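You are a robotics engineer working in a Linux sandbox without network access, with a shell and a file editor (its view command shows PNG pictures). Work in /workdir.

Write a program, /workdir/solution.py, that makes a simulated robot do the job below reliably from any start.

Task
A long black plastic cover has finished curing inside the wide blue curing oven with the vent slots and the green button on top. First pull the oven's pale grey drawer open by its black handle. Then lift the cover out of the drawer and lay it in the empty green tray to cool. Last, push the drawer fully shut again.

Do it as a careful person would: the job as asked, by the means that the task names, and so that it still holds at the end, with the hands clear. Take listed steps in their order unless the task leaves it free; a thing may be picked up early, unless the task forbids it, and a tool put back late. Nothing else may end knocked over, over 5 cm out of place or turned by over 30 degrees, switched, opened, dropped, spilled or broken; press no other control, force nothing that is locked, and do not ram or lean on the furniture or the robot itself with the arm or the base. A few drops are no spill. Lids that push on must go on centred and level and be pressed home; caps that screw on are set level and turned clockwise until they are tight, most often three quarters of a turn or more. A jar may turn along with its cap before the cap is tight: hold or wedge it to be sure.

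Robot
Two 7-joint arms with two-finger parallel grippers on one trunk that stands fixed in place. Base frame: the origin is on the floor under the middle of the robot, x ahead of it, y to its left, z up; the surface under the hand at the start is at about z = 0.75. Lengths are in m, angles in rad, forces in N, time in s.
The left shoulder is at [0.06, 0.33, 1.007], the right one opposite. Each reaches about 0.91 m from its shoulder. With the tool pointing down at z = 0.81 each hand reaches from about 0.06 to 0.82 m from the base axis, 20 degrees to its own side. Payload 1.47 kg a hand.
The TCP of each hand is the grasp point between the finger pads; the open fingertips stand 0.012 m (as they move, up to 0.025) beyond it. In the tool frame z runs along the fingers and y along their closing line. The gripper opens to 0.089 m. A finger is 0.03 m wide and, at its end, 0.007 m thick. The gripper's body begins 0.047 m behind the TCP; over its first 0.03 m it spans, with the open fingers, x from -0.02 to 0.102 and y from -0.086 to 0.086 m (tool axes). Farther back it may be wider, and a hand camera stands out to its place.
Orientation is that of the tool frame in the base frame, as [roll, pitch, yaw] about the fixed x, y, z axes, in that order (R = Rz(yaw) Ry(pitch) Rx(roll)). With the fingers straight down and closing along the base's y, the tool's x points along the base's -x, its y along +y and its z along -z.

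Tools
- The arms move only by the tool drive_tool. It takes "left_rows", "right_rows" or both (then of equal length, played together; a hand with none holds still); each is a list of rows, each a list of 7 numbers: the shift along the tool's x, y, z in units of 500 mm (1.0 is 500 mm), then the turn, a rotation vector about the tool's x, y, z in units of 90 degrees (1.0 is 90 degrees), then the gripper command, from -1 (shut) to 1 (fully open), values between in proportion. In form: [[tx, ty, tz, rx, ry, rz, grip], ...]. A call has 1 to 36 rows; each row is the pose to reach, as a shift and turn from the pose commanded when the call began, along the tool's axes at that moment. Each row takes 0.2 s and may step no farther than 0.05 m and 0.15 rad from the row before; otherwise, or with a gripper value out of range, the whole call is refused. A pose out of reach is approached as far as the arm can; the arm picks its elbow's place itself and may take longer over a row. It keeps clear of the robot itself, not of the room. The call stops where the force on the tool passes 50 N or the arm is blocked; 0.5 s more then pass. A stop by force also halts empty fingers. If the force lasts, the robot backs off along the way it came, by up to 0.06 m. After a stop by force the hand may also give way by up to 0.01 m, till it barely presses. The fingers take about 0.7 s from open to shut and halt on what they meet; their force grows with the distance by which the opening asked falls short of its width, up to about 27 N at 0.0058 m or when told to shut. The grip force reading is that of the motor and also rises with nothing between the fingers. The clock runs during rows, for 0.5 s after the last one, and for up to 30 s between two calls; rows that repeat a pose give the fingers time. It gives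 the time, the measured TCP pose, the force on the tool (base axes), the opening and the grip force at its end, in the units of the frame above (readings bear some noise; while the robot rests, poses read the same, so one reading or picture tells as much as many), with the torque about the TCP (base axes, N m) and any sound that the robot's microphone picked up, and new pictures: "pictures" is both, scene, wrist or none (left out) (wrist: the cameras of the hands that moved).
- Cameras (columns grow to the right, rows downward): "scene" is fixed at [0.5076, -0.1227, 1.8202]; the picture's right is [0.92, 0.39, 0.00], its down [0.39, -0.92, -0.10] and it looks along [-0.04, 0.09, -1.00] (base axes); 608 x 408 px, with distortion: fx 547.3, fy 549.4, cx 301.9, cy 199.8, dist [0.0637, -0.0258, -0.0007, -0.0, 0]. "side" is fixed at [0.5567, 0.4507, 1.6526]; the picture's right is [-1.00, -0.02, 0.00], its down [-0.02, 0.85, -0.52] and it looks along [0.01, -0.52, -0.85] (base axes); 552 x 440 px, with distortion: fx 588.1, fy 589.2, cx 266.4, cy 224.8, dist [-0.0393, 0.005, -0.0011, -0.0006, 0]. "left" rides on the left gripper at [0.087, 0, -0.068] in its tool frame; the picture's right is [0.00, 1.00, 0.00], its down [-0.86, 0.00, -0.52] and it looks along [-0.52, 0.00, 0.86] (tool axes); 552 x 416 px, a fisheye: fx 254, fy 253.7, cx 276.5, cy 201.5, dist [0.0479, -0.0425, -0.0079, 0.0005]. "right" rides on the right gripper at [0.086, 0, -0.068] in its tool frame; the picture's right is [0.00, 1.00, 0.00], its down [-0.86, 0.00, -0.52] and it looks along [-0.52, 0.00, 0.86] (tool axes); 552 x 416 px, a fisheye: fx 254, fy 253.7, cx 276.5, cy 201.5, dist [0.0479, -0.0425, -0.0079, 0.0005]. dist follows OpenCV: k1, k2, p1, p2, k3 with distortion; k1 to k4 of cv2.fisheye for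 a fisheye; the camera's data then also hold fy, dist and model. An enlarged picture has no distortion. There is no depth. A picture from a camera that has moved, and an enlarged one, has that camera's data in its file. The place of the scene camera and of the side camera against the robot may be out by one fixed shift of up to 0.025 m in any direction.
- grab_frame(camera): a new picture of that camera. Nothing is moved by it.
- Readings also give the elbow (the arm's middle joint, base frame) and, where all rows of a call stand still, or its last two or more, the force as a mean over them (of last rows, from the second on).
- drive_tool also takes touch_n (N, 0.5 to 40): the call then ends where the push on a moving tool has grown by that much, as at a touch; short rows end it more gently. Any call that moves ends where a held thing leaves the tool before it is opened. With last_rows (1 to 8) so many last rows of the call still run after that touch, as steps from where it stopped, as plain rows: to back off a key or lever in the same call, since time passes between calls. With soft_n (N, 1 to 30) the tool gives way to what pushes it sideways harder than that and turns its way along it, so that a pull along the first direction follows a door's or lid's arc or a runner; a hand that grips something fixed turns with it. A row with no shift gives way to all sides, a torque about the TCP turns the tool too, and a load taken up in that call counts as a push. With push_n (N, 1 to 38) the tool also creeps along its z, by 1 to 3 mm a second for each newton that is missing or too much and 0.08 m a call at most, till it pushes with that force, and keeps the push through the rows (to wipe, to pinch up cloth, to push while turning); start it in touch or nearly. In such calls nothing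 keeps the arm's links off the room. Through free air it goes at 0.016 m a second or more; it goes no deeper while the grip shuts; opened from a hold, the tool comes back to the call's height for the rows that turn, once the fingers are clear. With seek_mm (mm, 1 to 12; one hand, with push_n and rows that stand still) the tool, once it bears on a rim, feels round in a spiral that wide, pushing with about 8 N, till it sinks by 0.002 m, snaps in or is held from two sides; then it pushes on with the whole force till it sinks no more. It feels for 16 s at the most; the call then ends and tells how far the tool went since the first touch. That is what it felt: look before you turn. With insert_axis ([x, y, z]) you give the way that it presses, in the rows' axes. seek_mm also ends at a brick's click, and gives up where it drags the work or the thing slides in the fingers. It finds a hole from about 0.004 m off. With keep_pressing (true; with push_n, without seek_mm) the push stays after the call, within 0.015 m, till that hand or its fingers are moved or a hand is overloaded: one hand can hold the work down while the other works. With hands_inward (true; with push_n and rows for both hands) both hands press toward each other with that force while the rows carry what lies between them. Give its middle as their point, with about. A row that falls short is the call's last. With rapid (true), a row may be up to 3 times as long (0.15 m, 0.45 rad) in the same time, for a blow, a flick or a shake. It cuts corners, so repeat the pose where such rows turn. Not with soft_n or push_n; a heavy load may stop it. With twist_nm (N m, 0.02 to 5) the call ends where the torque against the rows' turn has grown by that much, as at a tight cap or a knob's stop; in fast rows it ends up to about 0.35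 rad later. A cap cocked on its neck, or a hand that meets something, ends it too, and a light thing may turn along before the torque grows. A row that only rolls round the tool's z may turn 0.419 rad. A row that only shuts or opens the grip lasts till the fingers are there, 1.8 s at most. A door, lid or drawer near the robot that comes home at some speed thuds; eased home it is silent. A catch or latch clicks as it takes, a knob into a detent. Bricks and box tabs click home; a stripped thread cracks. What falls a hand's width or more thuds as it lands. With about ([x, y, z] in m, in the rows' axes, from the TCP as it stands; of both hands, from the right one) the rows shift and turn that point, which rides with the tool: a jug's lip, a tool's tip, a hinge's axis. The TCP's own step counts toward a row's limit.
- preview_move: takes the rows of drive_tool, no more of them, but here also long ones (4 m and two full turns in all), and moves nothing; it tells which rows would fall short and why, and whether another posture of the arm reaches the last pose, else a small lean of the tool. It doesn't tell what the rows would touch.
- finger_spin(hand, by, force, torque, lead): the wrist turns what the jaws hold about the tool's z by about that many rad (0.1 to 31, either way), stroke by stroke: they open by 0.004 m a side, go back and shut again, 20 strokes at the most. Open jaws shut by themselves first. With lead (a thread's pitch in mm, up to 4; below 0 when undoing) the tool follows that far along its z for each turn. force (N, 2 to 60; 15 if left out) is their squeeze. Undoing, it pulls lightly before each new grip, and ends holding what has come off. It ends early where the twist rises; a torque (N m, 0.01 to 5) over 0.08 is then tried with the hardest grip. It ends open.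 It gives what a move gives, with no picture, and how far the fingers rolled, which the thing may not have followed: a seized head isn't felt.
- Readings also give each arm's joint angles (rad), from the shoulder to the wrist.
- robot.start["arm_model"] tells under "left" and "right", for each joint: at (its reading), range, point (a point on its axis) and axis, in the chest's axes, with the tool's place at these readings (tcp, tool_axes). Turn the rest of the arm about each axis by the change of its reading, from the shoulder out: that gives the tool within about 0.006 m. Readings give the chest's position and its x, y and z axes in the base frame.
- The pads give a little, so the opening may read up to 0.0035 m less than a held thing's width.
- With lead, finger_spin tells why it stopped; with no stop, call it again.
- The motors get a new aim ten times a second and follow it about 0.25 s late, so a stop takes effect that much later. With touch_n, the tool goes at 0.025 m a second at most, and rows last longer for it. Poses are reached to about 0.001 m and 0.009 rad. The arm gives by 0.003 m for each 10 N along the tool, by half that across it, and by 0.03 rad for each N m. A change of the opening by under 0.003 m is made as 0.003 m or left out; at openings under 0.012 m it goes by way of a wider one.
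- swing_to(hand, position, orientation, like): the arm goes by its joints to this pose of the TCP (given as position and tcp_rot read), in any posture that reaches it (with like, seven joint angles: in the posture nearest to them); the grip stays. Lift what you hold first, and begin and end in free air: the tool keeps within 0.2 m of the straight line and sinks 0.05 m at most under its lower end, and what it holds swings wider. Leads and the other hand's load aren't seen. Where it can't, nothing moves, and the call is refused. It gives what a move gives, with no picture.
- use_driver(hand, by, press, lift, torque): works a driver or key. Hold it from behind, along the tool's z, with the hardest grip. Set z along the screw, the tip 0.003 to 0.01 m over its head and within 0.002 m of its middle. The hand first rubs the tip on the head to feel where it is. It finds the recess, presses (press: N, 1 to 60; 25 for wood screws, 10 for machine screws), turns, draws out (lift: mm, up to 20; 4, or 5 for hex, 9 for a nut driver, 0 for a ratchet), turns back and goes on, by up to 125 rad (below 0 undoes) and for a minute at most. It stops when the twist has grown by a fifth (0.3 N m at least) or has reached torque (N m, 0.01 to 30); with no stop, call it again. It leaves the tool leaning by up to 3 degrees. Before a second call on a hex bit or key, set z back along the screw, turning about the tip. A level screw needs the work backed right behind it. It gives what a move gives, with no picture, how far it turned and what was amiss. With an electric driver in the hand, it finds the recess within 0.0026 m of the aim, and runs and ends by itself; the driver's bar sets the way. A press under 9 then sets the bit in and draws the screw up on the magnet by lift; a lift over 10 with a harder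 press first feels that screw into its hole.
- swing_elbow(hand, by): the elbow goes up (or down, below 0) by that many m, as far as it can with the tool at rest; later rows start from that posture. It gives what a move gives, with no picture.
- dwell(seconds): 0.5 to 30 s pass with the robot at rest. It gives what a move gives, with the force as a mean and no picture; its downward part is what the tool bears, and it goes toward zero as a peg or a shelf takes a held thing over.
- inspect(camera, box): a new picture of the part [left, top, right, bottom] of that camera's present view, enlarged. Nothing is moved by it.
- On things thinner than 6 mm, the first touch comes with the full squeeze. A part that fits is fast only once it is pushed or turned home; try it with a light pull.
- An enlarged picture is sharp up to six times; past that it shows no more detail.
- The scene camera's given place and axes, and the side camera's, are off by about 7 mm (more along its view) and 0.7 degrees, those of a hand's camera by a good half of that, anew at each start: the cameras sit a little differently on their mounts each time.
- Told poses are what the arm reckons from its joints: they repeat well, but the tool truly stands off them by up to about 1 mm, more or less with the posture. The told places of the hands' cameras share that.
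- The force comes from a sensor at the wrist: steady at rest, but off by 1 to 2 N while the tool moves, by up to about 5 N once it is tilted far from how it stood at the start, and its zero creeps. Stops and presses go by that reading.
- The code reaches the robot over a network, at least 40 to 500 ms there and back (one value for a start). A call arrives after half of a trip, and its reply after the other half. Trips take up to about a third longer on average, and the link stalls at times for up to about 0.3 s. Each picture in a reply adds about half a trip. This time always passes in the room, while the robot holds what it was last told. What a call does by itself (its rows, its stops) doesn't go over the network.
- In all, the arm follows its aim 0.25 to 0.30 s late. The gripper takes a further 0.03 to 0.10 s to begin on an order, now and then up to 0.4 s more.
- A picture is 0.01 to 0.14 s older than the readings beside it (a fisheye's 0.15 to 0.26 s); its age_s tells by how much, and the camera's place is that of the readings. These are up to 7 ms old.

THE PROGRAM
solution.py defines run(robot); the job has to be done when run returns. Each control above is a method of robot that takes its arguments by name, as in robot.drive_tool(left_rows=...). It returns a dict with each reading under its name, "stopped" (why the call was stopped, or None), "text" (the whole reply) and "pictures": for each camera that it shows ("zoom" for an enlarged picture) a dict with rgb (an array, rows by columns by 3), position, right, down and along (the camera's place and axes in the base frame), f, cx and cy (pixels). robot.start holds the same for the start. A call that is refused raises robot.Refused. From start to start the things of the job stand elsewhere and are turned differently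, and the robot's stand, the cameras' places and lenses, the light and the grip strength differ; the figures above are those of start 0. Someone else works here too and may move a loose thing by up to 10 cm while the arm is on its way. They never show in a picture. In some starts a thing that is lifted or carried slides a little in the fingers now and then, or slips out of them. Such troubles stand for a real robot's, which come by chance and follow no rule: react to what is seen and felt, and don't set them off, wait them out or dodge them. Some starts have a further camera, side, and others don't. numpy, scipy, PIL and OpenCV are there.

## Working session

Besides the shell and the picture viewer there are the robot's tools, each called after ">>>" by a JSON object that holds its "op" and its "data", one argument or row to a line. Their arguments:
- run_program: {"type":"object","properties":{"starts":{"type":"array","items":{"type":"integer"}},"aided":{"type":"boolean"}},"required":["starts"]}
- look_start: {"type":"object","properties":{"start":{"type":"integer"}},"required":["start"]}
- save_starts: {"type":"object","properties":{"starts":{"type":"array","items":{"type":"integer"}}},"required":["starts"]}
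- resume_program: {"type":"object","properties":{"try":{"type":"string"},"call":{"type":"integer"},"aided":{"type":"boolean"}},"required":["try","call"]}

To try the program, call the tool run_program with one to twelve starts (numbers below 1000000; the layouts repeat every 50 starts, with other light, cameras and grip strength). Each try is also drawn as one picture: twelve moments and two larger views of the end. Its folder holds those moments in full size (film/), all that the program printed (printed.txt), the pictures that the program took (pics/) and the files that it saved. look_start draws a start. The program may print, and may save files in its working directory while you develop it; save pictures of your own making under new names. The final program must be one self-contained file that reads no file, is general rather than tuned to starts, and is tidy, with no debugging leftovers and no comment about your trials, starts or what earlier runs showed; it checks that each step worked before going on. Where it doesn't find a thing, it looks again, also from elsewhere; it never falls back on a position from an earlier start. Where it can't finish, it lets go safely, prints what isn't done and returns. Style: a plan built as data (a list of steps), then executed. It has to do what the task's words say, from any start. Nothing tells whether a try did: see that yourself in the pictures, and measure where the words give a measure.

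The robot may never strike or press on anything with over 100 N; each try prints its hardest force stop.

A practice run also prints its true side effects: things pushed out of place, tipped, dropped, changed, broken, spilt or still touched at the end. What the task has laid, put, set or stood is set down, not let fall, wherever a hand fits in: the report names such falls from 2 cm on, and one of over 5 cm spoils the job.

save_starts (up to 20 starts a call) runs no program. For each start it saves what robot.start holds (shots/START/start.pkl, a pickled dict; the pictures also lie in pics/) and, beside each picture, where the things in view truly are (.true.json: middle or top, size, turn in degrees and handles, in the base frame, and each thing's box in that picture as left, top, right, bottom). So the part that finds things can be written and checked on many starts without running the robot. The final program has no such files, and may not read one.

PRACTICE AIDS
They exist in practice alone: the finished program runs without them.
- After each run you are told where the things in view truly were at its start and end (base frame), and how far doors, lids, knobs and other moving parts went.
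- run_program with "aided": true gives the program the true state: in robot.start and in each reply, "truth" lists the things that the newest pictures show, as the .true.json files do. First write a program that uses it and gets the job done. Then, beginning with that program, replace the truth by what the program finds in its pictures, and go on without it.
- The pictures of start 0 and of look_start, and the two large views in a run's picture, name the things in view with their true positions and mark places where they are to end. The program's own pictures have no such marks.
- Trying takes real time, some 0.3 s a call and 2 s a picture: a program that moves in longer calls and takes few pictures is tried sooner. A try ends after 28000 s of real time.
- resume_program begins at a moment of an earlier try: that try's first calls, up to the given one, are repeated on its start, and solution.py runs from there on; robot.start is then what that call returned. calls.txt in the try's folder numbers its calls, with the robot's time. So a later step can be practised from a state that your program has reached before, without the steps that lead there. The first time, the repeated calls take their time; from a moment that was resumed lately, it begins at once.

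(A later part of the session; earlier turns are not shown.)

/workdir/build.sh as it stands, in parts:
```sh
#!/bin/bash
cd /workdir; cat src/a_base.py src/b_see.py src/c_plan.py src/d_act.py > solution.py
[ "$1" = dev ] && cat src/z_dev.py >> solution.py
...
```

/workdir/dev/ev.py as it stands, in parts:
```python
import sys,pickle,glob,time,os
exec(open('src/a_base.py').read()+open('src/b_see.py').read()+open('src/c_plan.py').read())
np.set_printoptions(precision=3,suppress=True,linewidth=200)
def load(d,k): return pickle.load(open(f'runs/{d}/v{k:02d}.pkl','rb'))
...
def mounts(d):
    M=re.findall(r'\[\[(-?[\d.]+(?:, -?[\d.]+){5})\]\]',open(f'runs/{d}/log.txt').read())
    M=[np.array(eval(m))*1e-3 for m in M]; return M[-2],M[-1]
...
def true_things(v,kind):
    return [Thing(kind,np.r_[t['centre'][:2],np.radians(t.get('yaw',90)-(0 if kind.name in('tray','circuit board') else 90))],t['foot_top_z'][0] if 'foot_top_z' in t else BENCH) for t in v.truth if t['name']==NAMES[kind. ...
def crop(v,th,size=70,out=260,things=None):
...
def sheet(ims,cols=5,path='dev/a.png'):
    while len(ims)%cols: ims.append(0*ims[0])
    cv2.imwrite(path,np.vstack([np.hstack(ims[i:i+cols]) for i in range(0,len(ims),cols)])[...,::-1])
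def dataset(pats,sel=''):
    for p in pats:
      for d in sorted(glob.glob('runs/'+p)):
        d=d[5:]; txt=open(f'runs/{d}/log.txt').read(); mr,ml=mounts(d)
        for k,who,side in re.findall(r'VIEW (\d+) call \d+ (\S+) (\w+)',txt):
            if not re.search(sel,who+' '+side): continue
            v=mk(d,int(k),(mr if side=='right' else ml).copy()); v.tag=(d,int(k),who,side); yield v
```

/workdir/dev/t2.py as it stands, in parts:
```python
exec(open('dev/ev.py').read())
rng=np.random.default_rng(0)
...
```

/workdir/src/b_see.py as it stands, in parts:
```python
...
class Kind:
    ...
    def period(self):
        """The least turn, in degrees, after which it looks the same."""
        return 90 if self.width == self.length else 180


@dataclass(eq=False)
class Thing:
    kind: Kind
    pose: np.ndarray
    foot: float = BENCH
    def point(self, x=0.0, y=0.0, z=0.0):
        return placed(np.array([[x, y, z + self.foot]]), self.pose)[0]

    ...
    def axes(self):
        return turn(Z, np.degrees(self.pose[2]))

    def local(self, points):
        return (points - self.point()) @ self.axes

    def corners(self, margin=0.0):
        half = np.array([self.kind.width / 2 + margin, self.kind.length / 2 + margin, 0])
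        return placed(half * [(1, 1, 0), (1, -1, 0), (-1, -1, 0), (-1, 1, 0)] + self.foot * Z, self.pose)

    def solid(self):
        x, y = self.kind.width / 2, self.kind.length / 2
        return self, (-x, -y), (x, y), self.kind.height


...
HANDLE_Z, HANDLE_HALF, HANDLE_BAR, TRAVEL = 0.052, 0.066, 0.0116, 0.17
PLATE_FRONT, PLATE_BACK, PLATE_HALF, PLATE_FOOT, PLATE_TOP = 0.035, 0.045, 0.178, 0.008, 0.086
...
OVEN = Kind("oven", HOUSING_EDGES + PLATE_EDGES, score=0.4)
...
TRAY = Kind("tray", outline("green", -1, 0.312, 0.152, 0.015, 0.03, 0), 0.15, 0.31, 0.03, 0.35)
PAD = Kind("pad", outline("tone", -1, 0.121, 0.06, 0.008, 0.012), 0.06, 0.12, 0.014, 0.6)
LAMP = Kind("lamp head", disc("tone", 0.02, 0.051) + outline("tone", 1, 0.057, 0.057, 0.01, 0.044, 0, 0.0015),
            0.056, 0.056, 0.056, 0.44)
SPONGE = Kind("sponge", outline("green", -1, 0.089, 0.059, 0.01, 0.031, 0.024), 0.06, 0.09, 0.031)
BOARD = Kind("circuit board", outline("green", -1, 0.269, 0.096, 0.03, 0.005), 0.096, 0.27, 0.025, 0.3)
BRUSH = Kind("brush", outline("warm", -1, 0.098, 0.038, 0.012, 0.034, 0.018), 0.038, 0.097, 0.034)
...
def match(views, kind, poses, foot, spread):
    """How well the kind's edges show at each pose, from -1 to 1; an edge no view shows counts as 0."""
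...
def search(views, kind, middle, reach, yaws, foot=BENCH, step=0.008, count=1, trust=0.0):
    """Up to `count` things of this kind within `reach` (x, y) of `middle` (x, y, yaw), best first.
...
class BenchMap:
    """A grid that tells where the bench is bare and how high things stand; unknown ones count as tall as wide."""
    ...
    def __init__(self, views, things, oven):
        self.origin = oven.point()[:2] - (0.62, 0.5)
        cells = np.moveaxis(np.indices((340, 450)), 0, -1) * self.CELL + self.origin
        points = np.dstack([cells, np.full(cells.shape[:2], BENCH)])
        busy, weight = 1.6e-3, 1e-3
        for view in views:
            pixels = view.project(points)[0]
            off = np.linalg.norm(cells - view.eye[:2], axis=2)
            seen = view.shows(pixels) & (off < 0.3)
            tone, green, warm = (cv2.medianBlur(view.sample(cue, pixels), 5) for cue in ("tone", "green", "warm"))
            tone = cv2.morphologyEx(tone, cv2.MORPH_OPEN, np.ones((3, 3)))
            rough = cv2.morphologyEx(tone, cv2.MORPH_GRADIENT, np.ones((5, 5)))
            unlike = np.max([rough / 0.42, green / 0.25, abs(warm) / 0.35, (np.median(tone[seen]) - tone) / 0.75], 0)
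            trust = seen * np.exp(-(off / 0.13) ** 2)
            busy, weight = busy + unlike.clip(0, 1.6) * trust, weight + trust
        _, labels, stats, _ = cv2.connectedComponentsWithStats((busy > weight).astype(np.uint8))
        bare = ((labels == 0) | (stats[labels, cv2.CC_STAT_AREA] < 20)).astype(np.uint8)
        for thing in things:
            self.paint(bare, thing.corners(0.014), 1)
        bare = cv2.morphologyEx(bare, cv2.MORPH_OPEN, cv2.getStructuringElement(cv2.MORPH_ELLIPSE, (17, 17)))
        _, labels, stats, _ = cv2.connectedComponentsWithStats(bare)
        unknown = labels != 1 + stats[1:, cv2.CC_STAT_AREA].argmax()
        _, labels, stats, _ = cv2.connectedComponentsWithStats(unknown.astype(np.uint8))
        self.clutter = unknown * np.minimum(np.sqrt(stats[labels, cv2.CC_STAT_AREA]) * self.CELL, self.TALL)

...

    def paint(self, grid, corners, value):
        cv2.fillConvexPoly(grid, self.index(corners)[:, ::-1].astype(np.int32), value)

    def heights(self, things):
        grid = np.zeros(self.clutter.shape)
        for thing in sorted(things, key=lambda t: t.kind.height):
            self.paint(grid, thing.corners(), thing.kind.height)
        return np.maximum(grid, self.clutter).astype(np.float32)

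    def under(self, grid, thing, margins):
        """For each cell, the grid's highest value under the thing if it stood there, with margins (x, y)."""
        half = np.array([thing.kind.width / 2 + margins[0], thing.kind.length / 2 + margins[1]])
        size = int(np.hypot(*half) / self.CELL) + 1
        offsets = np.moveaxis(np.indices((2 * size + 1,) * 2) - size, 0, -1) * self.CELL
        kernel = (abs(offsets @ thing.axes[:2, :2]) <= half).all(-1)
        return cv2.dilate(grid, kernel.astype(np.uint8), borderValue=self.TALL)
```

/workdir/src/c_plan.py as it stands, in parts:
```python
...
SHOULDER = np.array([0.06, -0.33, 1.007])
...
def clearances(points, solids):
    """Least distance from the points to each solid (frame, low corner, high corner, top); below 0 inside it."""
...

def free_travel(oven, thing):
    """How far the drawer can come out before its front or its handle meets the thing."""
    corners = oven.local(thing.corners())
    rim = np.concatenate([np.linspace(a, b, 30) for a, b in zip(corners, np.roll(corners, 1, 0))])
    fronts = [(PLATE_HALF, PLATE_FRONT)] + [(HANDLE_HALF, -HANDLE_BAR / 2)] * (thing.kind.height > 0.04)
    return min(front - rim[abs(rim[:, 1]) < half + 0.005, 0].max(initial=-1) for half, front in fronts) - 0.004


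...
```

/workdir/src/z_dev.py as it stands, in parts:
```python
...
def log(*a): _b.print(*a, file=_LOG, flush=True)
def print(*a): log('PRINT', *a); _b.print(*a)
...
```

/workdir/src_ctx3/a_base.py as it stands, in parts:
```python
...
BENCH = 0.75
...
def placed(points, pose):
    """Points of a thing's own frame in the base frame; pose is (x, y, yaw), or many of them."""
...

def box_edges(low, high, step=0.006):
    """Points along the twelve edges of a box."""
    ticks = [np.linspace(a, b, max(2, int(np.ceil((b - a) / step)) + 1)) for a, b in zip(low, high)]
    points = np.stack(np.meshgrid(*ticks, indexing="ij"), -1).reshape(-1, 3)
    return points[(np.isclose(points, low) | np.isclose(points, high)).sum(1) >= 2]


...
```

```bash
cd /workdir && cat dev/table.py | head -30; python3 dev/table.py 2>&1 | cut -c1-160 | head -40
```

```text
import json,pickle,glob,sys,os
for s in sorted(int(x) for x in os.listdir('shots')):
    d=pickle.load(open(f'shots/{s}/start.pkl','rb'))
    T={}
    for f in glob.glob(f'shots/{s}/pics/*.true.json'):
        for t in json.load(open(f))['things']:
            T.setdefault(t['name'],{}).update(t)
    dr=T.get('curing box drawer',{}); c=T.get('black yoke cover',{}); tr=T.get('green pass tray',{})
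    print(s,list(d['pictures']),'H',dr.get('handles'),dr.get('axis'),dr.get('shut_open'),dr.get('now'),'| C',c.get('centre'),c.get('yaw'),c.get('size'),'| T',tr.get('centre'),tr.get('yaw'),tr.get('size'))
    print('    L',d['left_position'],'R',d['right_position'],'chest',d['chest position'], d['pictures']['scene']['position'], sorted(T))
0 ['scene', 'right', 'left', 'side'] H [[0.803, -0.12, 0.802]] [-1.0, 0.0, 0.0] [0.0, 0.17] 0.0 | C [0.932, -0.152, 0.78] 68.0 [0.2, 0.07, 0.022] | T [0.37, 0.0
    L [0.383, 0.0806, 1.0569] R [0.5261, -0.3042, 1.0302] chest [-0.0001, 0.0001, 1.0071] [ 0.5076 -0.1227  1.8202] ['alcohol pad', 'black yoke cover', 'board b
1 ['scene', 'right', 'left', 'side'] H [[0.803, -0.02, 0.802]] [-1.0, 0.0, 0.0] [0.0, 0.17] 0.0 | C [0.952, -0.066, 0.78] -92.0 [0.2, 0.07, 0.022] | T [0.442, 0
    L [0.4398, 0.1452, 1.007] R [0.4169, -0.2006, 1.0658] chest [-0.0001, 0.0, 1.007] [0.7883 0.0112 1.7792] ['alcohol pad', 'black yoke cover', 'board brush', 
2 ['scene', 'right', 'left', 'side'] H [[0.803, -0.07, 0.802]] [-1.0, 0.0, 0.0] [0.0, 0.17] 0.0 | C [0.925, -0.082, 0.78] -74.0 [0.2, 0.07, 0.022] | T [0.332, 0
    L [0.4407, 0.1413, 1.0569] R [0.4333, -0.1632, 1.0478] chest [-0.0001, -0.0002, 1.007] [ 0.7298 -0.2664  1.7781] ['alcohol pad', 'black yoke cover', 'board 
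3 ['scene', 'right', 'left', 'side'] H [[0.803, -0.02, 0.802]] [-1.0, 0.0, 0.0] [0.0, 0.17] 0.0 | C [0.941, -0.01, 0.78] 121.0 [0.2, 0.07, 0.022] | T [0.314, 0.
    L [0.4113, 0.2124, 1.0595] R [0.4331, -0.1607, 1.0555] chest [0.0001, 0.0001, 1.0071] [0.3433 0.0989 1.8373] ['alcohol pad', 'black yoke cover', 'board brus
4 ['scene', 'right', 'left', 'side'] H [[0.803, -0.07, 0.802]] [-1.0, 0.0, 0.0] [0.0, 0.17] 0.0 | C [0.918, -0.057, 0.78] -85.0 [0.2, 0.07, 0.022] | T [0.314, 0
    L [0.4409, 0.1414, 1.0155] R [0.5727, -0.276, 0.9567] chest [0.0, 0.0002, 1.007] [ 0.3321 -0.332   1.7429] ['alcohol pad', 'black yoke cover', 'board brush'
5 ['scene', 'right', 'left', 'side'] H [[0.753, -0.02, 0.802]] [-1.0, 0.0, 0.0] [0.0, 0.17] 0.0 | C [0.904, -0.056, 0.78] -79.0 [0.2, 0.07, 0.022] | T [0.377, 0
    L [0.4235, 0.1867, 1.0292] R [0.5888, -0.2292, 0.9645] chest [-0.0, -0.0, 1.007] [ 0.8018 -0.0751  1.7613] ['alcohol pad', 'black yoke cover', 'board brush'
6 ['scene', 'right', 'left', 'side'] H [[0.803, -0.12, 0.802]] [-1.0, 0.0, 0.0] [0.0, 0.17] 0.0 | C None None None | T [0.447, 0.05, 0.765] 0.0 [0.15, 0.31, 0.0
    L [0.4505, 0.1066, 1.0508] R [0.4176, -0.2, 1.0235] chest [-0.0002, -0.0, 1.0069] [ 0.5354 -0.263   1.7373] ['alcohol pad', 'board brush', 'curing box drawe
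7 ['scene', 'right', 'left', 'side'] H [[0.753, -0.02, 0.802]] [-1.0, 0.0, 0.0] [0.0, 0.17] 0.0 | C [0.868, 0.027, 0.78] 77.0 [0.2, 0.07, 0.022] | T [0.32, 0.18
    L [0.3961, 0.2398, 1.066] R [0.4504, -0.1062, 1.0213] chest [0.0001, -0.0001, 1.0071] [0.148  0.1976 1.7413] ['alcohol pad', 'black yoke cover', 'board brus
8 ['scene', 'right', 'left', 'side'] H [[0.803, -0.02, 0.802]] [-1.0, 0.0, 0.0] [0.0, 0.17] 0.0 | C [0.913, -0.042, 0.78] -85.0 [0.2, 0.07, 0.022] | T None 0.0 
    L [0.5776, 0.3103, 1.0182] R [0.4115, -0.2117, 1.0661] chest [0.0, -0.0, 1.007] [ 0.4316 -0.2757  1.7572] ['black yoke cover', 'board brush', 'curing box dr
9 ['scene', 'right', 'left', 'side'] H [[0.753, -0.07, 0.802]] [-1.0, 0.0, 0.0] [0.0, 0.17] 0.0 | C [0.91, -0.027, 0.78] -97.0 [0.2, 0.07, 0.022] | T [0.32, 0.0
    L [0.4196, 0.1941, 1.0614] R [0.5901, -0.2975, 0.9709] chest [-0.0002, -0.0003, 1.007] [0.4235 0.1163 1.7838] ['alcohol pad', 'black yoke cover', 'board bru
10 ['scene', 'right', 'left', 'side'] H [[0.753, -0.02, 0.802]] [-1.0, 0.0, 0.0] [0.0, 0.17] 0.0 | C [0.853, -0.068, 0.78] 97.0 [0.2, 0.07, 0.022] | T [0.32, 0.
    L [0.4125, 0.2102, 1.0627] R [0.4288, -0.1751, 1.0511] chest [-0.0, 0.0, 1.007] [0.3696 0.1026 1.8236] ['alcohol pad', 'black yoke cover', 'board brush', 'c
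11 ['scene', 'right', 'left', 'side'] H [[0.753, -0.07, 0.802]] [-1.0, 0.0, 0.0] [0.0, 0.17] 0.0 | C [0.895, -0.039, 0.78] 75.0 [0.2, 0.07, 0.022] | T [0.283, 0
    L [0.4434, 0.1321, 1.0277] R [0.4924, -0.2405, 0.9883] chest [-0.0001, -0.0001, 1.007] [ 0.2817 -0.0673  1.804 ] ['alcohol pad', 'black yoke cover', 'board 
12 ['scene', 'right', 'left', 'side'] H [[0.853, -0.12, 0.802]] [-1.0, 0.0, 0.0] [0.0, 0.17] 0.0 | C [0.993, -0.151, 0.78] 78.0 [0.2, 0.07, 0.022] | T [0.42, 0.
    L [0.4441, 0.1298, 1.0059] R [0.5647, -0.3085, 0.9767] chest [-0.0001, 0.0001, 1.0069] [ 0.5166 -0.0575  1.8158] ['alcohol pad', 'black yoke cover', 'board 
13 ['scene', 'right', 'left', 'side'] H [[0.753, -0.07, 0.802]] [-1.0, 0.0, 0.0] [0.0, 0.17] 0.0 | C None None None | T [0.32, 0.052, 0.765] 0.0 [0.15, 0.31, 0.
    L [0.431, 0.1688, 1.0218] R [0.4112, -0.2118, 1.0264] chest [-0.0001, -0.0001, 1.0069] [ 0.3684 -0.04    1.8132] ['alcohol pad', 'board brush', 'curing box 
14 ['scene', 'right', 'left', 'side'] H [[0.803, -0.02, 0.802]] [-1.0, 0.0, 0.0] [0.0, 0.17] 0.0 | C [0.941, -0.061, 0.78] 89.0 [0.2, 0.07, 0.022] | T [0.401, 0
    L [0.5464, 0.1836, 0.9652] R [0.4128, -0.2094, 1.0605] chest [0.0, -0.0001, 1.0071] [ 0.6111 -0.2956  1.7419] ['alcohol pad', 'black yoke cover', 'board bru
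15 ['scene', 'right', 'left', 'side'] H [[0.753, -0.12, 0.802]] [-1.0, 0.0, 0.0] [0.0, 0.17] 0.0 | C [0.898, -0.116, 0.78] -87.0 [0.2, 0.07, 0.022] | T [0.32, 0
    L [0.5011, 0.1042, 0.9926] R [0.4852, -0.294, 1.0346] chest [-0.0002, 0.0, 1.0072] [ 0.7981 -0.0948  1.7567] ['alcohol pad', 'black yoke cover', 'board brus
16 ['scene', 'right', 'left', 'side'] H [[0.803, -0.12, 0.802]] [-1.0, 0.0, 0.0] [0.0, 0.17] 0.0 | C None None None | T [0.37, 0.01, 0.765] 0.0 [0.15, 0.31, 0.0
    L [0.5206, 0.157, 0.9676] R [0.3782, -0.2668, 1.064] chest [0.0001, 0.0, 1.0068] [ 0.6968 -0.032   1.8102] ['alcohol pad', 'board brush', 'curing box drawer
17 ['scene', 'right', 'left', 'side'] H [[0.803, -0.07, 0.802]] [-1.0, 0.0, 0.0] [0.0, 0.17] 0.0 | C None None None | T [0.421, 0.1, 0.765] 0.0 [0.15, 0.31, 0.0
    L [0.4886, 0.2153, 0.9914] R [0.4388, -0.1457, 1.0556] chest [0.0001, -0.0001, 1.0071] [ 0.5154 -0.0232  1.7899] ['alcohol pad', 'board brush', 'curing box 
18 ['scene', 'right', 'left', 'side'] H [[0.803, -0.02, 0.802]] [-1.0, 0.0, 0.0] [0.0, 0.17] 0.0 | C [0.897, 0.001, 0.78] 93.0 [0.2, 0.07, 0.022] | T [0.412, 0.
    L [0.4107, 0.2144, 1.066] R [0.6022, -0.1869, 0.9753] chest [0.0, -0.0001, 1.007] [ 0.6953 -0.2503  1.6976] ['alcohol pad', 'black yoke cover', 'board brush
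19 ['scene', 'right', 'left', 'side'] H [[0.803, -0.07, 0.802]] [-1.0, 0.0, 0.0] [0.0, 0.17] 0.0 | C [0.925, -0.07, 0.78] -90.0 [0.2, 0.07, 0.022] | T [0.37, 0.
    L [0.426, 0.1794, 1.059] R [0.3919, -0.2453, 1.0663] chest [0.0001, 0.0002, 1.007] [0.445  0.0384 1.7881] ['alcohol pad', 'black yoke cover', 'board brush',
```

```bash
cd /workdir && cat > dev/table2.py <<'EOF'
import json,pickle,glob,sys,os
for s in sorted(int(x) for x in os.listdir('shots')):
    T={}
    for f in glob.glob(f'shots/{s}/pics/*.true.json'):
        for t in json.load(open(f))['things']:
            T.setdefault(t['name'],{}).update(t)
    H=T.get('curing box drawer',{}).get('handles',[[0,0]])[0]; c=T.get('black yoke cover',{}); p=T.get('alcohol pad',{}).get('centre'); tr=T.get('green pass tray',{}).get('centre')
    r=lambda a: a and (round(a[0]-H[0],3),round(a[1]-H[1],3))
    print(s,H[:2],'g',p and round(p[0]-H[0]+.177,3),'pad',r(p),'tray',r(tr),'cov',r(c.get('centre')),c.get('yaw'))
EOF
python3 dev/table2.py
```

```text
0 [0.803, -0.12] g -0.0 pad (-0.177, 0.07) tray (-0.433, 0.12) cov (0.129, -0.032) 68.0
1 [0.803, -0.02] g 0.072 pad (-0.105, 0.12) tray (-0.361, 0.17) cov (0.149, -0.046) -92.0
2 [0.803, -0.07] g -0.038 pad (-0.215, 0.12) tray (-0.471, 0.17) cov (0.122, -0.012) -74.0
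3 [0.803, -0.02] g -0.056 pad (-0.233, 0.12) tray (-0.489, 0.17) cov (0.138, 0.01) 121.0
4 [0.803, -0.07] g -0.056 pad (-0.233, 0.12) tray (-0.489, 0.17) cov (0.115, 0.013) -85.0
5 [0.753, -0.02] g 0.057 pad (-0.12, 0.12) tray (-0.376, 0.17) cov (0.151, -0.036) -79.0
6 [0.803, -0.12] g 0.077 pad (-0.1, 0.12) tray (-0.356, 0.17) cov None None
7 [0.753, -0.02] g -0.0 pad (-0.177, 0.158) tray (-0.433, 0.208) cov (0.115, 0.047) 77.0
8 [0.803, -0.02] g None pad None tray None cov (0.11, -0.022) -85.0
9 [0.753, -0.07] g -0.0 pad (-0.177, 0.08) tray (-0.433, 0.13) cov (0.157, 0.043) -97.0
10 [0.753, -0.02] g -0.0 pad (-0.177, 0.152) tray (-0.433, 0.202) cov (0.1, -0.048) 97.0
11 [0.753, -0.07] g -0.037 pad (-0.214, 0.12) tray (-0.47, 0.17) cov (0.142, 0.031) 75.0
12 [0.853, -0.12] g 0.0 pad (-0.177, 0.074) tray (-0.433, 0.124) cov (0.14, -0.031) 78.0
13 [0.753, -0.07] g -0.0 pad (-0.177, 0.072) tray (-0.433, 0.122) cov None None
14 [0.803, -0.02] g 0.031 pad (-0.146, 0.12) tray (-0.402, 0.17) cov (0.138, -0.041) 89.0
15 [0.753, -0.12] g -0.0 pad (-0.177, 0.085) tray (-0.433, 0.135) cov (0.145, 0.004) -87.0
16 [0.803, -0.12] g -0.0 pad (-0.177, 0.08) tray (-0.433, 0.13) cov None None
17 [0.803, -0.07] g 0.051 pad (-0.126, 0.12) tray (-0.382, 0.17) cov None None
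18 [0.803, -0.02] g 0.042 pad (-0.135, 0.12) tray (-0.391, 0.17) cov (0.094, 0.021) 93.0
19 [0.803, -0.07] g -0.0 pad (-0.177, 0.081) tray (-0.433, 0.131) cov (0.122, 0.0) -90.0
20 [0.803, -0.02] g None pad None tray None cov None None
21 [0.753, -0.02] g 0.085 pad (-0.092, 0.12) tray (-0.348, 0.17) cov (0.174, -0.042) -98.0
22 [0.853, -0.12] g None pad None tray (-0.374, 0.17) cov (0.135, -0.014) -116.0
23 [0.853, -0.12] g 0.044 pad (-0.133, 0.12) tray (-0.389, 0.17) cov (0.094, -0.006) -92.0
24 [0.803, -0.02] g None pad None tray (-0.405, 0.17) cov None None
25 [0.803, -0.07] g 0.065 pad (-0.112, 0.12) tray (-0.368, 0.17) cov (0.122, 0.0) -90.0
26 [0.803, -0.07] g 0.081 pad (-0.096, 0.12) tray (-0.352, 0.17) cov (0.137, -0.054) 123.0
27 [0.853, -0.02] g 0.023 pad (-0.154, 0.12) tray (-0.41, 0.17) cov (0.163, -0.032) -92.0
28 [0.803, -0.02] g -0.048 pad (-0.225, 0.12) tray (-0.481, 0.17) cov None None
29 [0.753, -0.07] g 0.084 pad (-0.093, 0.12) tray (-0.349, 0.17) cov (0.121, 0.034) -82.0
```

```bash
cd /workdir && python3 - <<'EOF'
def sub(path, old, new):
    s=open(path).read(); assert s.count(old)==1,(path,old[:60],s.count(old)); open(path,'w').write(s.replace(old,new))
def between(path, start, end, new):
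    s=open(path).read(); i=s.index(start); j=s.index(end,i) if end else len(s); open(path,'w').write(s[:i]+new+s[j:])
A,B,C,D=('src/'+n for n in('a_base.py','b_see.py','c_plan.py','d_act.py'))
sub(A,'def box_edges(','''def rectangle(half, pose):
    """Corners of a rectangle with these half sizes (x, y) at a pose."""
    return placed(np.r_[half, 0] * [(1, 1, 0), (1, -1, 0), (-1, -1, 0), (-1, 1, 0)], pose)


def box_edges(''')
between(B,'    def corners(self, margin=0.0):','    def solid(self):','''    def corners(self, margin=0.0):
        return rectangle(self.kind.footprint[0] + margin, self.pose) + self.foot * Z

''')
sub(B,'''        return 90 if self.width == self.length else 180
''','''        return 90 if self.width == self.length else 180

    @property
    def footprint(self):
        """Half sizes of the ground that it takes up, alone and with the fingers at its sides."""
        return np.array([(self.width / 2, self.length / 2), (self.width / 2 + 0.0135, 0.016)])
''')
between(B,'    def paint(self, grid',None,'''    def paint(self, grid, corners, value):
        cv2.fillConvexPoly(grid, cv2.convexHull(self.index(corners)[:, ::-1].astype(np.int32)), value)

    def heights(self, things):
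        grid = np.zeros(self.clutter.shape, np.float32)
        for thing in sorted(things, key=lambda thing: thing.kind.height):
            self.paint(grid, thing.corners(), thing.kind.height)
        return np.maximum(grid, self.clutter.astype(np.float32))

    def under(self, grid, halves, axes):
        """For each cell, the grid's highest value under rectangles of these half sizes centred on it."""
        size = int(np.hypot(*halves.max(0)) / self.CELL) + 1
        offsets = np.moveaxis(np.indices((2 * size + 1,) * 2) - size, 0, -1) * self.CELL
        kernel = (abs(offsets @ axes[:2, :2])[:, :, None] <= halves).all(-1).any(-1)
        return cv2.dilate(grid, kernel.astype(np.uint8), borderValue=self.TALL)
''')
between(C,'def free_travel(',None,'''# ---------------------------------------------------------------- making room for the drawer

def free_travel(oven, thing):
    """How far the drawer can come out before its front or its handle meets the thing."""
    corners = oven.local(thing.corners())
    rim = np.concatenate([np.linspace(a, b, 30) for a, b in zip(corners, np.roll(corners, 1, 0))])
    fronts = [(PLATE_HALF, PLATE_FRONT)] + [(HANDLE_HALF, -HANDLE_BAR / 2)] * (thing.kind.height > UNDER_HANDLE)
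    return min(front - rim[abs(rim[:, 1]) < half + 0.003, 0].max(initial=-1) for half, front in fronts) - 0.004


def squared(thing, yaw):
    """The thing turned, by the least angle, till it looks as it would at `yaw`."""
    period = np.radians(thing.kind.period)
    return replace(thing, pose=np.r_[thing.pose[:2], yaw + period * np.round((thing.pose[2] - yaw) / period)])


def best_route(bench, thing, heights, ends, extra=0.0):
    """Cost, three points and lift of the straight or right-angled route that is lowest, barest and shortest."""
    start = np.broadcast_to(thing.pose[:2], ends.shape)
    bends = [(start + ends) / 2, np.c_[ends[:, 0], start[:, 1]], np.c_[start[:, 0], ends[:, 1]]]
    routes = np.array([np.stack([start, bend, ends], 1) for bend in bends])
    legs = np.diff(routes, axis=2)
    points = routes[:, :, :2] + np.linspace(0, 1, 30).reshape(-1, 1, 1, 1, 1) * legs
    away = np.minimum(*(np.linalg.norm(points - end[:, None], axis=-1) for end in (start, ends))) > 0.007
    cells = bench.index(points)
    crossed = away * bench.under(heights, thing.kind.footprint + 0.001, thing.axes)[cells[..., 0], cells[..., 1]]
    lifts = crossed.max((0, 3)) + 0.012
    costs = (np.linalg.norm(legs, axis=3) * (2 + 10 * (crossed > 0).mean(0))).sum(2) + 10 * lifts + extra
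    best = np.unravel_index(costs.argmin(), costs.shape)
    return costs[best], routes[best], lifts[best]


def parking(bench, thing, others, zones):
    """The cheapest bare place in reach outside the zones: its cost, its pose and the ground covered on the way.

    A zone is given by its corners and the height up to which a thing may stay in it.
    """
    heights, banned = bench.heights(others), np.zeros(bench.clutter.shape, np.float32)
    for corners, height in zones:
        if thing.kind.height > height:
            bench.paint(banned, corners, 1)
    footprint = thing.kind.footprint
    fits = bench.under(heights, footprint + 0.002, thing.axes) == 0
    spare = cv2.distanceTransform(fits.astype(np.uint8), cv2.DIST_L2, 3) * bench.CELL
    fits &= bench.under(banned, footprint[:1] + 0.004, thing.axes) == 0
    fits &= np.linalg.norm(bench.cells - SHOULDER[:2], axis=2) < max(0.69, np.linalg.norm(thing.pose[:2] - SHOULDER[:2]))
    if not fits.any():
        return np.inf, thing.pose, []
    nearest = np.linalg.norm(bench.cells[fits] - thing.pose[:2], axis=1).argsort()
    chosen = np.r_[nearest[:600], nearest[600:5000:7]]
    cost, route, _ = best_route(bench, thing, heights, bench.cells[fits][chosen], 40 * (0.008 - spare[fits][chosen]).clip(0))
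    poses = np.c_[route, np.full(3, thing.pose[2])]
    return cost, poses[2], [(np.vstack(rectangle(half, poses[leg:leg + 2])), 0) for half in footprint for leg in (0, 1)]


def after(things, moves):
    return [replace(thing, pose=moves.get(index, thing.pose)) for index, thing in enumerate(things)]


def clear_away(bench, things, index, zones, yaw, neighbours=()):
    """Cost and moves {index: pose}, in order, that take one thing out of the zones; neighbours may give way first."""
    options = []
    for ousted in (group for count in range(len(neighbours) + 1) for group in itertools.combinations(neighbours, count)):
        others = [thing for i, thing in enumerate(things) if i != index and i not in ousted]
        cost, pose, ground = parking(bench, squared(things[index], yaw), others, zones)
        moves = {}
        for i in ousted:
            more, move = clear_away(bench, after(things, moves), i, zones + ground, yaw)
            cost, moves = cost + more, {**moves, **move}
        options.append((cost + 0.25, {**moves, index: pose}))
    return min(options, key=lambda option: option[0])


def make_room(bench, things, oven):
    """The moves (thing, pose) that best trade the drawer's travel against handling other things."""
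    least, best = np.inf, {}
    for travel, cost in ((0.165, 0.0), (WANTED_TRAVEL, 0.3), (0.145, 2.0), (0.135, 4.0)):
        zones = [(rectangle((travel - PLATE_FRONT, PLATE_HALF), oven.pose), 0),
                 (rectangle((travel + 0.09, HANDLE_HALF), oven.pose), UNDER_HANDLE)]
        moves = {}
        for index in sorted(range(len(things)), key=lambda i: -things[i].pose[1]):
            loose = [i for i, thing in enumerate(things) if thing.kind.width < SPAN and i not in moves]
            if cost < least and index in loose and free_travel(oven, things[index]) < travel:
                gaps = clearances(things[index].corners(), [things[i].solid() for i in loose])
                neighbours = [i for i, gap in zip(loose, gaps) if gap < 0.05 and i != index]
                more, extra = clear_away(bench, after(things, moves), index, zones, oven.pose[2], neighbours)
                cost, moves = cost + more, {**moves, **extra}
        if cost < least:
            least, best = cost, moves
    return [(things[index], pose) for index, pose in best.items()]
''')
sub(C,'def free_travel','def free_travel') 
sub(C,'# ---------------------------------------------------------------- making room for the drawer\n','''# ---------------------------------------------------------------- making room for the drawer

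WANTED_TRAVEL = 0.155
UNDER_HANDLE = 0.04
SPAN = 0.07

''')
sub(B,"        cells = np.moveaxis(np.indices((340, 450)), 0, -1) * self.CELL + self.origin\n","        cells = self.cells = np.moveaxis(np.indices((340, 450)), 0, -1) * self.CELL + self.origin\n")
EOF
cat > dev/t5.py <<'EOF'
exec(open('dev/ev.py').read())
KINDS={k.name:k for k in (OVEN,TRAY,PAD,LAMP,SPONGE,BOARD,BRUSH)}
ims=[]
for d in sys.argv[1:]:
    txt=open(f'runs/{d}/log.txt').read()
    line=[l for l in txt.split('\n') if l.startswith('FIT') and 'tray' in l and 'oven' in l][0]
    th=[Thing(KINDS[n],np.array(p)) for n,p,_ in eval('('+line[4:].replace('] [[','], [[')+')')[0]]
    oven,things=th[0],th[1:]
    views=list(dataset([d],r'^(survey|set_aside|make_room)/look_down|^<?lambda>?/survey/look_down'))
    bench=BenchMap(views,things,oven); t0=time.time(); moves=make_room(bench,things,oven)
    im=cv2.cvtColor((255-bench.heights(things)*2000).astype(np.uint8),cv2.COLOR_GRAY2RGB); cur=list(things); out=[]
    for t,p in moves:
        c,r,l=best_route(bench,squared(t,oven.pose[2]),bench.heights([o for o in cur if o is not t]),p[None,:2])
        cur=[replace(o,pose=p) if o is t else o for o in cur]
        cv2.polylines(im,[bench.index(replace(t,pose=p).corners())[:,::-1].astype(np.int32)],True,(255,0,0)); cv2.polylines(im,[bench.index(r)[:,::-1].astype(np.int32)],False,(0,0,255))
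        out.append((t.kind.name[:5],((p-t.pose)[:2]*1e3).round().astype(int).tolist(),round(float(l),3)))
    tr=min(free_travel(oven,t) for t in cur)
    cv2.polylines(im,[bench.index(rectangle((tr-PLATE_FRONT,PLATE_HALF),oven.pose))[:,::-1].astype(np.int32)],True,(0,160,0))
    print(d,len(views),round(min(free_travel(oven,t) for t in things),3),'->',round(tr,3),out,f'{time.time()-t0:.1f}s'); ims.append(im[::-1,::-1][:300,40:420])
sheet(ims,3)
EOF
OMP_NUM_THREADS=1 python3 dev/t5.py 014_start21 015_start51 015_start56 015_start64 015_start72 016_start73 015_start75 016_start76 016_start79
```

```text
014_start21 6 0.095 -> 0.157 [('brush', [-68, -17], 0.012), ('pad', [-62, 21], 0.012), ('lamp ', [87, -133], 0.012), ('lamp ', [-25, -49], 0.012)] 2.3s
015_start51 6 0.108 -> 0.165 [('brush', [-60, 9], 0.012), ('pad', [-59, 23], 0.012), ('lamp ', [86, -132], 0.012), ('lamp ', [-20, -45], 0.012)] 2.3s
015_start56 6 0.104 -> 0.157 [('brush', [-55, -17], 0.012), ('pad', [-53, 21], 0.012), ('lamp ', [92, -132], 0.012), ('lamp ', [-17, -43], 0.012)] 2.3s
015_start64 6 0.149 -> 0.157 [('brush', [-18, 1], 0.012), ('pad', [-16, 19], 0.012)] 1.4s
015_start72 6 0.12 -> 0.157 [('brush', [-39, 0], 0.012), ('pad', [-36, 23], 0.012), ('lamp ', [0, -7], 0.012), ('lamp ', [11, -20], 0.012)] 2.3s
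016_start73 6 0.135 -> 0.167 [('brush', [-34, 1], 0.012), ('pad', [-32, 21], 0.012)] 1.0s
015_start75 6 0.116 -> 0.166 [('brush', [-53, 9], 0.012), ('pad', [-51, 23], 0.012), ('lamp ', [104, -133], 0.012), ('lamp ', [-15, -42], 0.012)] 2.3s
016_start76 6 0.098 -> 0.157 [('brush', [-61, -19], 0.012), ('pad', [-59, 23], 0.012), ('lamp ', [87, -132], 0.012), ('lamp ', [-22, -47], 0.012)] 2.1s
016_start79 6 0.095 -> 0.157 [('brush', [-64, -17], 0.012), ('pad', [-62, 23], 0.012), ('lamp ', [91, -132], 0.012), ('lamp ', [-25, -47], 0.012)] 2.3s
```

View /workdir/dev/a.png

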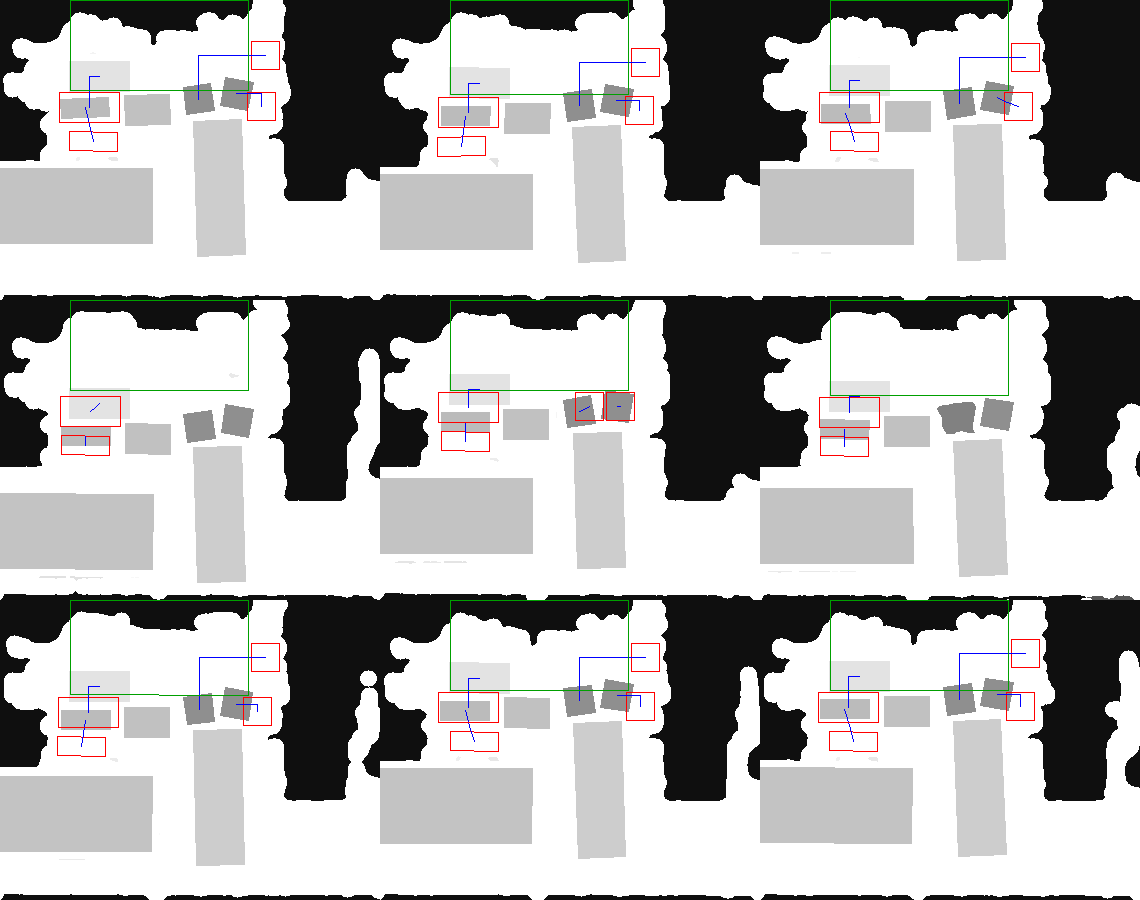

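```bash
cd /workdir && cat > dev/t6.py <<'EOF'
exec(open('dev/ev.py').read())
ALL_WAYS=range(-100,80,10)
for d in sorted(x[5:] for p in sys.argv[1:] for x in glob.glob('runs/'+p)):
    txt=open(f'runs/{d}/log.txt').read()
    line=[l for l in txt.split('\n') if l.startswith('FIT') and 'oven' in l][1]
    fit,m=eval('('+line[4:].replace('] [[','], [[')+')'); oven=Thing(OVEN,np.array(fit[0][1]))
    views=list(dataset([d],r'survey/look_down'))[:4]
    for v in views: v.mount[:]=np.array(m[0])*1e-3
    spot=lambda x,y=0: np.r_[oven.point(x,y)[:2],oven.pose[2]]
    out=[]
    for kind,mid,reach,yaws,step,n in ((LAMP,spot(-.2),(.16,.24),range(-45,45,15),.006,4),(PAD,spot(-.2),(.16,.26),ALL_WAYS[::2],.008,2),(SPONGE,spot(-.2),(.16,.26),ALL_WAYS[::2],.008,2),(BRUSH,spot(-.2),(.16,.26),ALL_WAYS[::2],.008,2),(BOARD,spot(-.38,-.05),(.14,.2),ALL_WAYS,.012,2),(TRAY,spot(-.42,.1),(.16,.22),ALL_WAYS,.014,2)):
        T=[t for v in views for t in true_things(v,kind)]
        r=search(views,replace(kind,score=-1),mid,reach,yaws,step=step,count=n); s=''
        for t in r:
            sc=sum(match(views,kind,t.pose[None],BENCH,x)[0] for x in (.0015,.004))/2
            ok=min([np.hypot(*(t.pose-u.pose)[:2]) for u in T]+[1])<.012
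            s+=f'{sc:.2f}'[1:]+('' if ok else 'x')+' '
        out.append(kind.name[:4]+' '+s)
    print(d[4:],'|'.join(out),flush=True)
EOF
OMP_NUM_THREADS=1 python3 dev/t6.py '014_*' '015_*' '016_start5*'; grep -h "SEARCH" runs/016_*/log.txt | grep -v survey/ | awk '{print $2,$3,$4,$5,$6,$7,$8,$9,$10}' | sed -E 's/[0-9.]+s//; s/^[a-z_]+\///' | sort | grep -E "drawer|tray|NONE" | cut -c1-100 | head -40
```

```text
start0 lamp .64 .46 .37x .32x |pad .87 .44x |spon .85 |brus .92 .38x |circ .59 .33x |tray .49 .24x 
start15 lamp .66 .49 .37x .30x |pad .87 .38x |spon .87 |brus .82 .30x |circ .60 .31x |tray .53 .27x 
start21 lamp .64 .54 .32x .29x |pad .92 .41x |spon .86 |brus .85 .29x |circ .50 .24x |tray .49 
start51 lamp .58 .48 .32x .29x |pad .90 .47x |spon .85 .26x |brus .84 .34x |circ .45 .28x |tray .44x 
start56 lamp .65 .56 .31x .27x |pad .92 .48x |spon .86 .27x |brus .88 .41x |circ .52 .21x |tray .48 
start64 lamp .59 .57 .36x .31x |pad .89 .38x |spon .88 |brus .88 .34x |circ .54 .27x |tray .47 
start72 lamp .55 .48 .31x .25x |pad .90 .33x |spon .86 .24x |brus .90 .43x |circ .54 .26x |tray .46 
start73 lamp .57 .54 .24x .24x |pad .90 .45x |spon .87 .24x |brus .84 .44x |circ .54 .28x |tray .46 
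start75 lamp .59 .52 .31x .27x |pad .93 .47x |spon .91 .32x |brus .86 .32x |circ .67 .22x |tray .57 
start76 lamp .61 .55 .24x .24x |pad .92 .49x |spon .87 |brus .86 .41x |circ .52 .24x |tray .48 
start79 lamp .63 .57 .30x .30x |pad .91 .43x |spon .85 .29x |brus .80 .32x |circ .50 .23x |tray .49 
start52 lamp .63 .63 .30x .30x |pad .86 .38x |spon .85 |brus .68 .34x |circ .54 .23x |tray .49 
start53 lamp .62 .60 .34x .31x |pad .92 .41x |spon .84 |brus .84 .39x |circ .46 .24x |tray .52 
start54 lamp .63 .58 .36x .33x |pad .92 .36x |spon .83 |brus .83 .30x |circ .49 .24x |tray .53 
find_again/sight pad 3 NONE [(0.51, 4)]   
find_again/sight pad 3 NONE [(0.51, 4)]   
lay_in_tray/sight tray 1 [(0.4, 3)]    
lay_in_tray/sight tray 1 [(0.46, 1)]    
lay_in_tray/sight tray 1 [(0.49, 3)]    
lay_in_tray/sight tray 1 [(0.52, 2)]    
lay_in_tray/sight tray 1 [(0.52, 4)]    
lay_in_tray/sight tray 1 [(0.6, 2)]    
look_at_drawer drawer 1 [(0.67, 4)]    
look_at_drawer drawer 1 [(0.72, 2)]    
look_at_drawer drawer 1 [(0.76, 6)]    
look_at_drawer drawer 1 [(0.8, 1)]    
look_at_drawer drawer 1 [(0.81, 3)]    
look_at_drawer drawer 1 [(0.85, 1)]    
look_at_drawer drawer 1 [(0.89, 3)]    
look_at_drawer drawer 1 [(0.92, 2)]    
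look_at_drawer drawer 1 [(0.92, 2)]    
look_at_drawer drawer 1 [(0.94, 1)]    
look_at_drawer drawer 1 [(0.95, 1)]    
look_at_drawer drawer 1 [(0.96, 1)]    
sight tray 2 [(0.49, 2)]    
sight tray 2 [(0.56, 0)]    
sight tray 2 [(0.58, 2)]    
sight tray 2 [(0.58, 2)]    
sight tray 2 [(0.6, 2)]    
sight tray 2 [(0.61, 1)]    
```

```bash
cd /workdir && grep -E "^(SEARCH|FIT)" runs/016_start73/log.txt | head -12 | cut -c1-400; OMP_NUM_THREADS=1 python3 dev/t6.py '016_start7*'
```

```text
SEARCH survey/find_oven oven 1  [(0.62, 9)] 0.9s
FIT [('oven', [0.8523, -0.1152, -0.008], [-0.7, 4.8, -0.5])] [[-0.5, -9.3, 1.7, -9.9, -0.7, 2.4]]
FIT [('oven', [0.8549, -0.1174, 0.0], [1.9, 2.6, 0.0])] [[4.2, -7.8, 4.5, -8.9, -13.4, 0.5]]
SEARCH survey/find_tray tray 4  [(0.46, 1)] 3.6s
SEARCH survey circuit board 4  [(0.54, 3)] 1.4s
SEARCH survey pad 4  [(0.89, 1)] 1.4s
SEARCH survey sponge 4  [(0.86, 2)] 2.4s
SEARCH survey brush 4  [(0.85, 2)] 2.1s
SEARCH survey lamp head 4  [(0.56, 3)] 3.4s
FIT [('oven', [0.8546, -0.118, -0.0009], [1.6, 2.0, -0.1]), ('tray', [0.4607, 0.05, 0.0005], [-3.3, 0.0, 0.0]), ('circuit board', [0.4975, -0.2392, -1.5266], [1.5, 0.8, 0.5]), ('pad', [0.7204, 0.0013, -0.0005], [0.4, 1.3, -0.0]), ('sponge', [0.6507, -0.0938, -0.0019], [1.7, 1.2, -0.1]), ('brush', [0.6545, 0.0314, -0.0107], [0.5, 1.4, -0.6]), ('lamp head', [0.6852, -0.2731, -0.1679], [1.2, 1.9, 0.4
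FIT [] [[0.6, 12.4, -11.5, 21.3, 4.9, 3.9]]
SEARCH set_aside/shift/take/sight pad 1  [(0.94, 1)] 0.0s
start73 lamp .57 .51 .28x .27x |pad .89 .45x |spon .87 |brus .85 .32x |circ .55 .27x |tray .46 
start76 lamp .61 .54 .24x .22x |pad .92 .49x |spon .87 |brus .86 .37x |circ .51 .24x |tray .48 
start79 lamp .64 .56 .30x .27x |pad .91 .42x |spon .85 .26x |brus .80 .28x |circ .50 .25x |tray .49 
```

```bash
cd /workdir && cat > dev/t7.py <<'EOF'
exec(open('dev/ev.py').read())
ims=[]
for d in ('016_start73','014_start0','015_start72','016_start53'):
    views=list(dataset([d],r'survey/look_down'))[:4]+list(dataset([d],r'take/look_from/view'))[1:2]
    T=[t for t in true_things(views[0],LAMP) if t.pose[1]<.1]; t=max(T,key=lambda t:t.pose[1])
    row=[crop(v,t,50,240,T) for v in views]; ims+=row+[0*row[0]]*(5-len(row))
sheet(ims)
EOF
OMP_NUM_THREADS=1 python3 dev/t7.py
```

```text
(no output)
```

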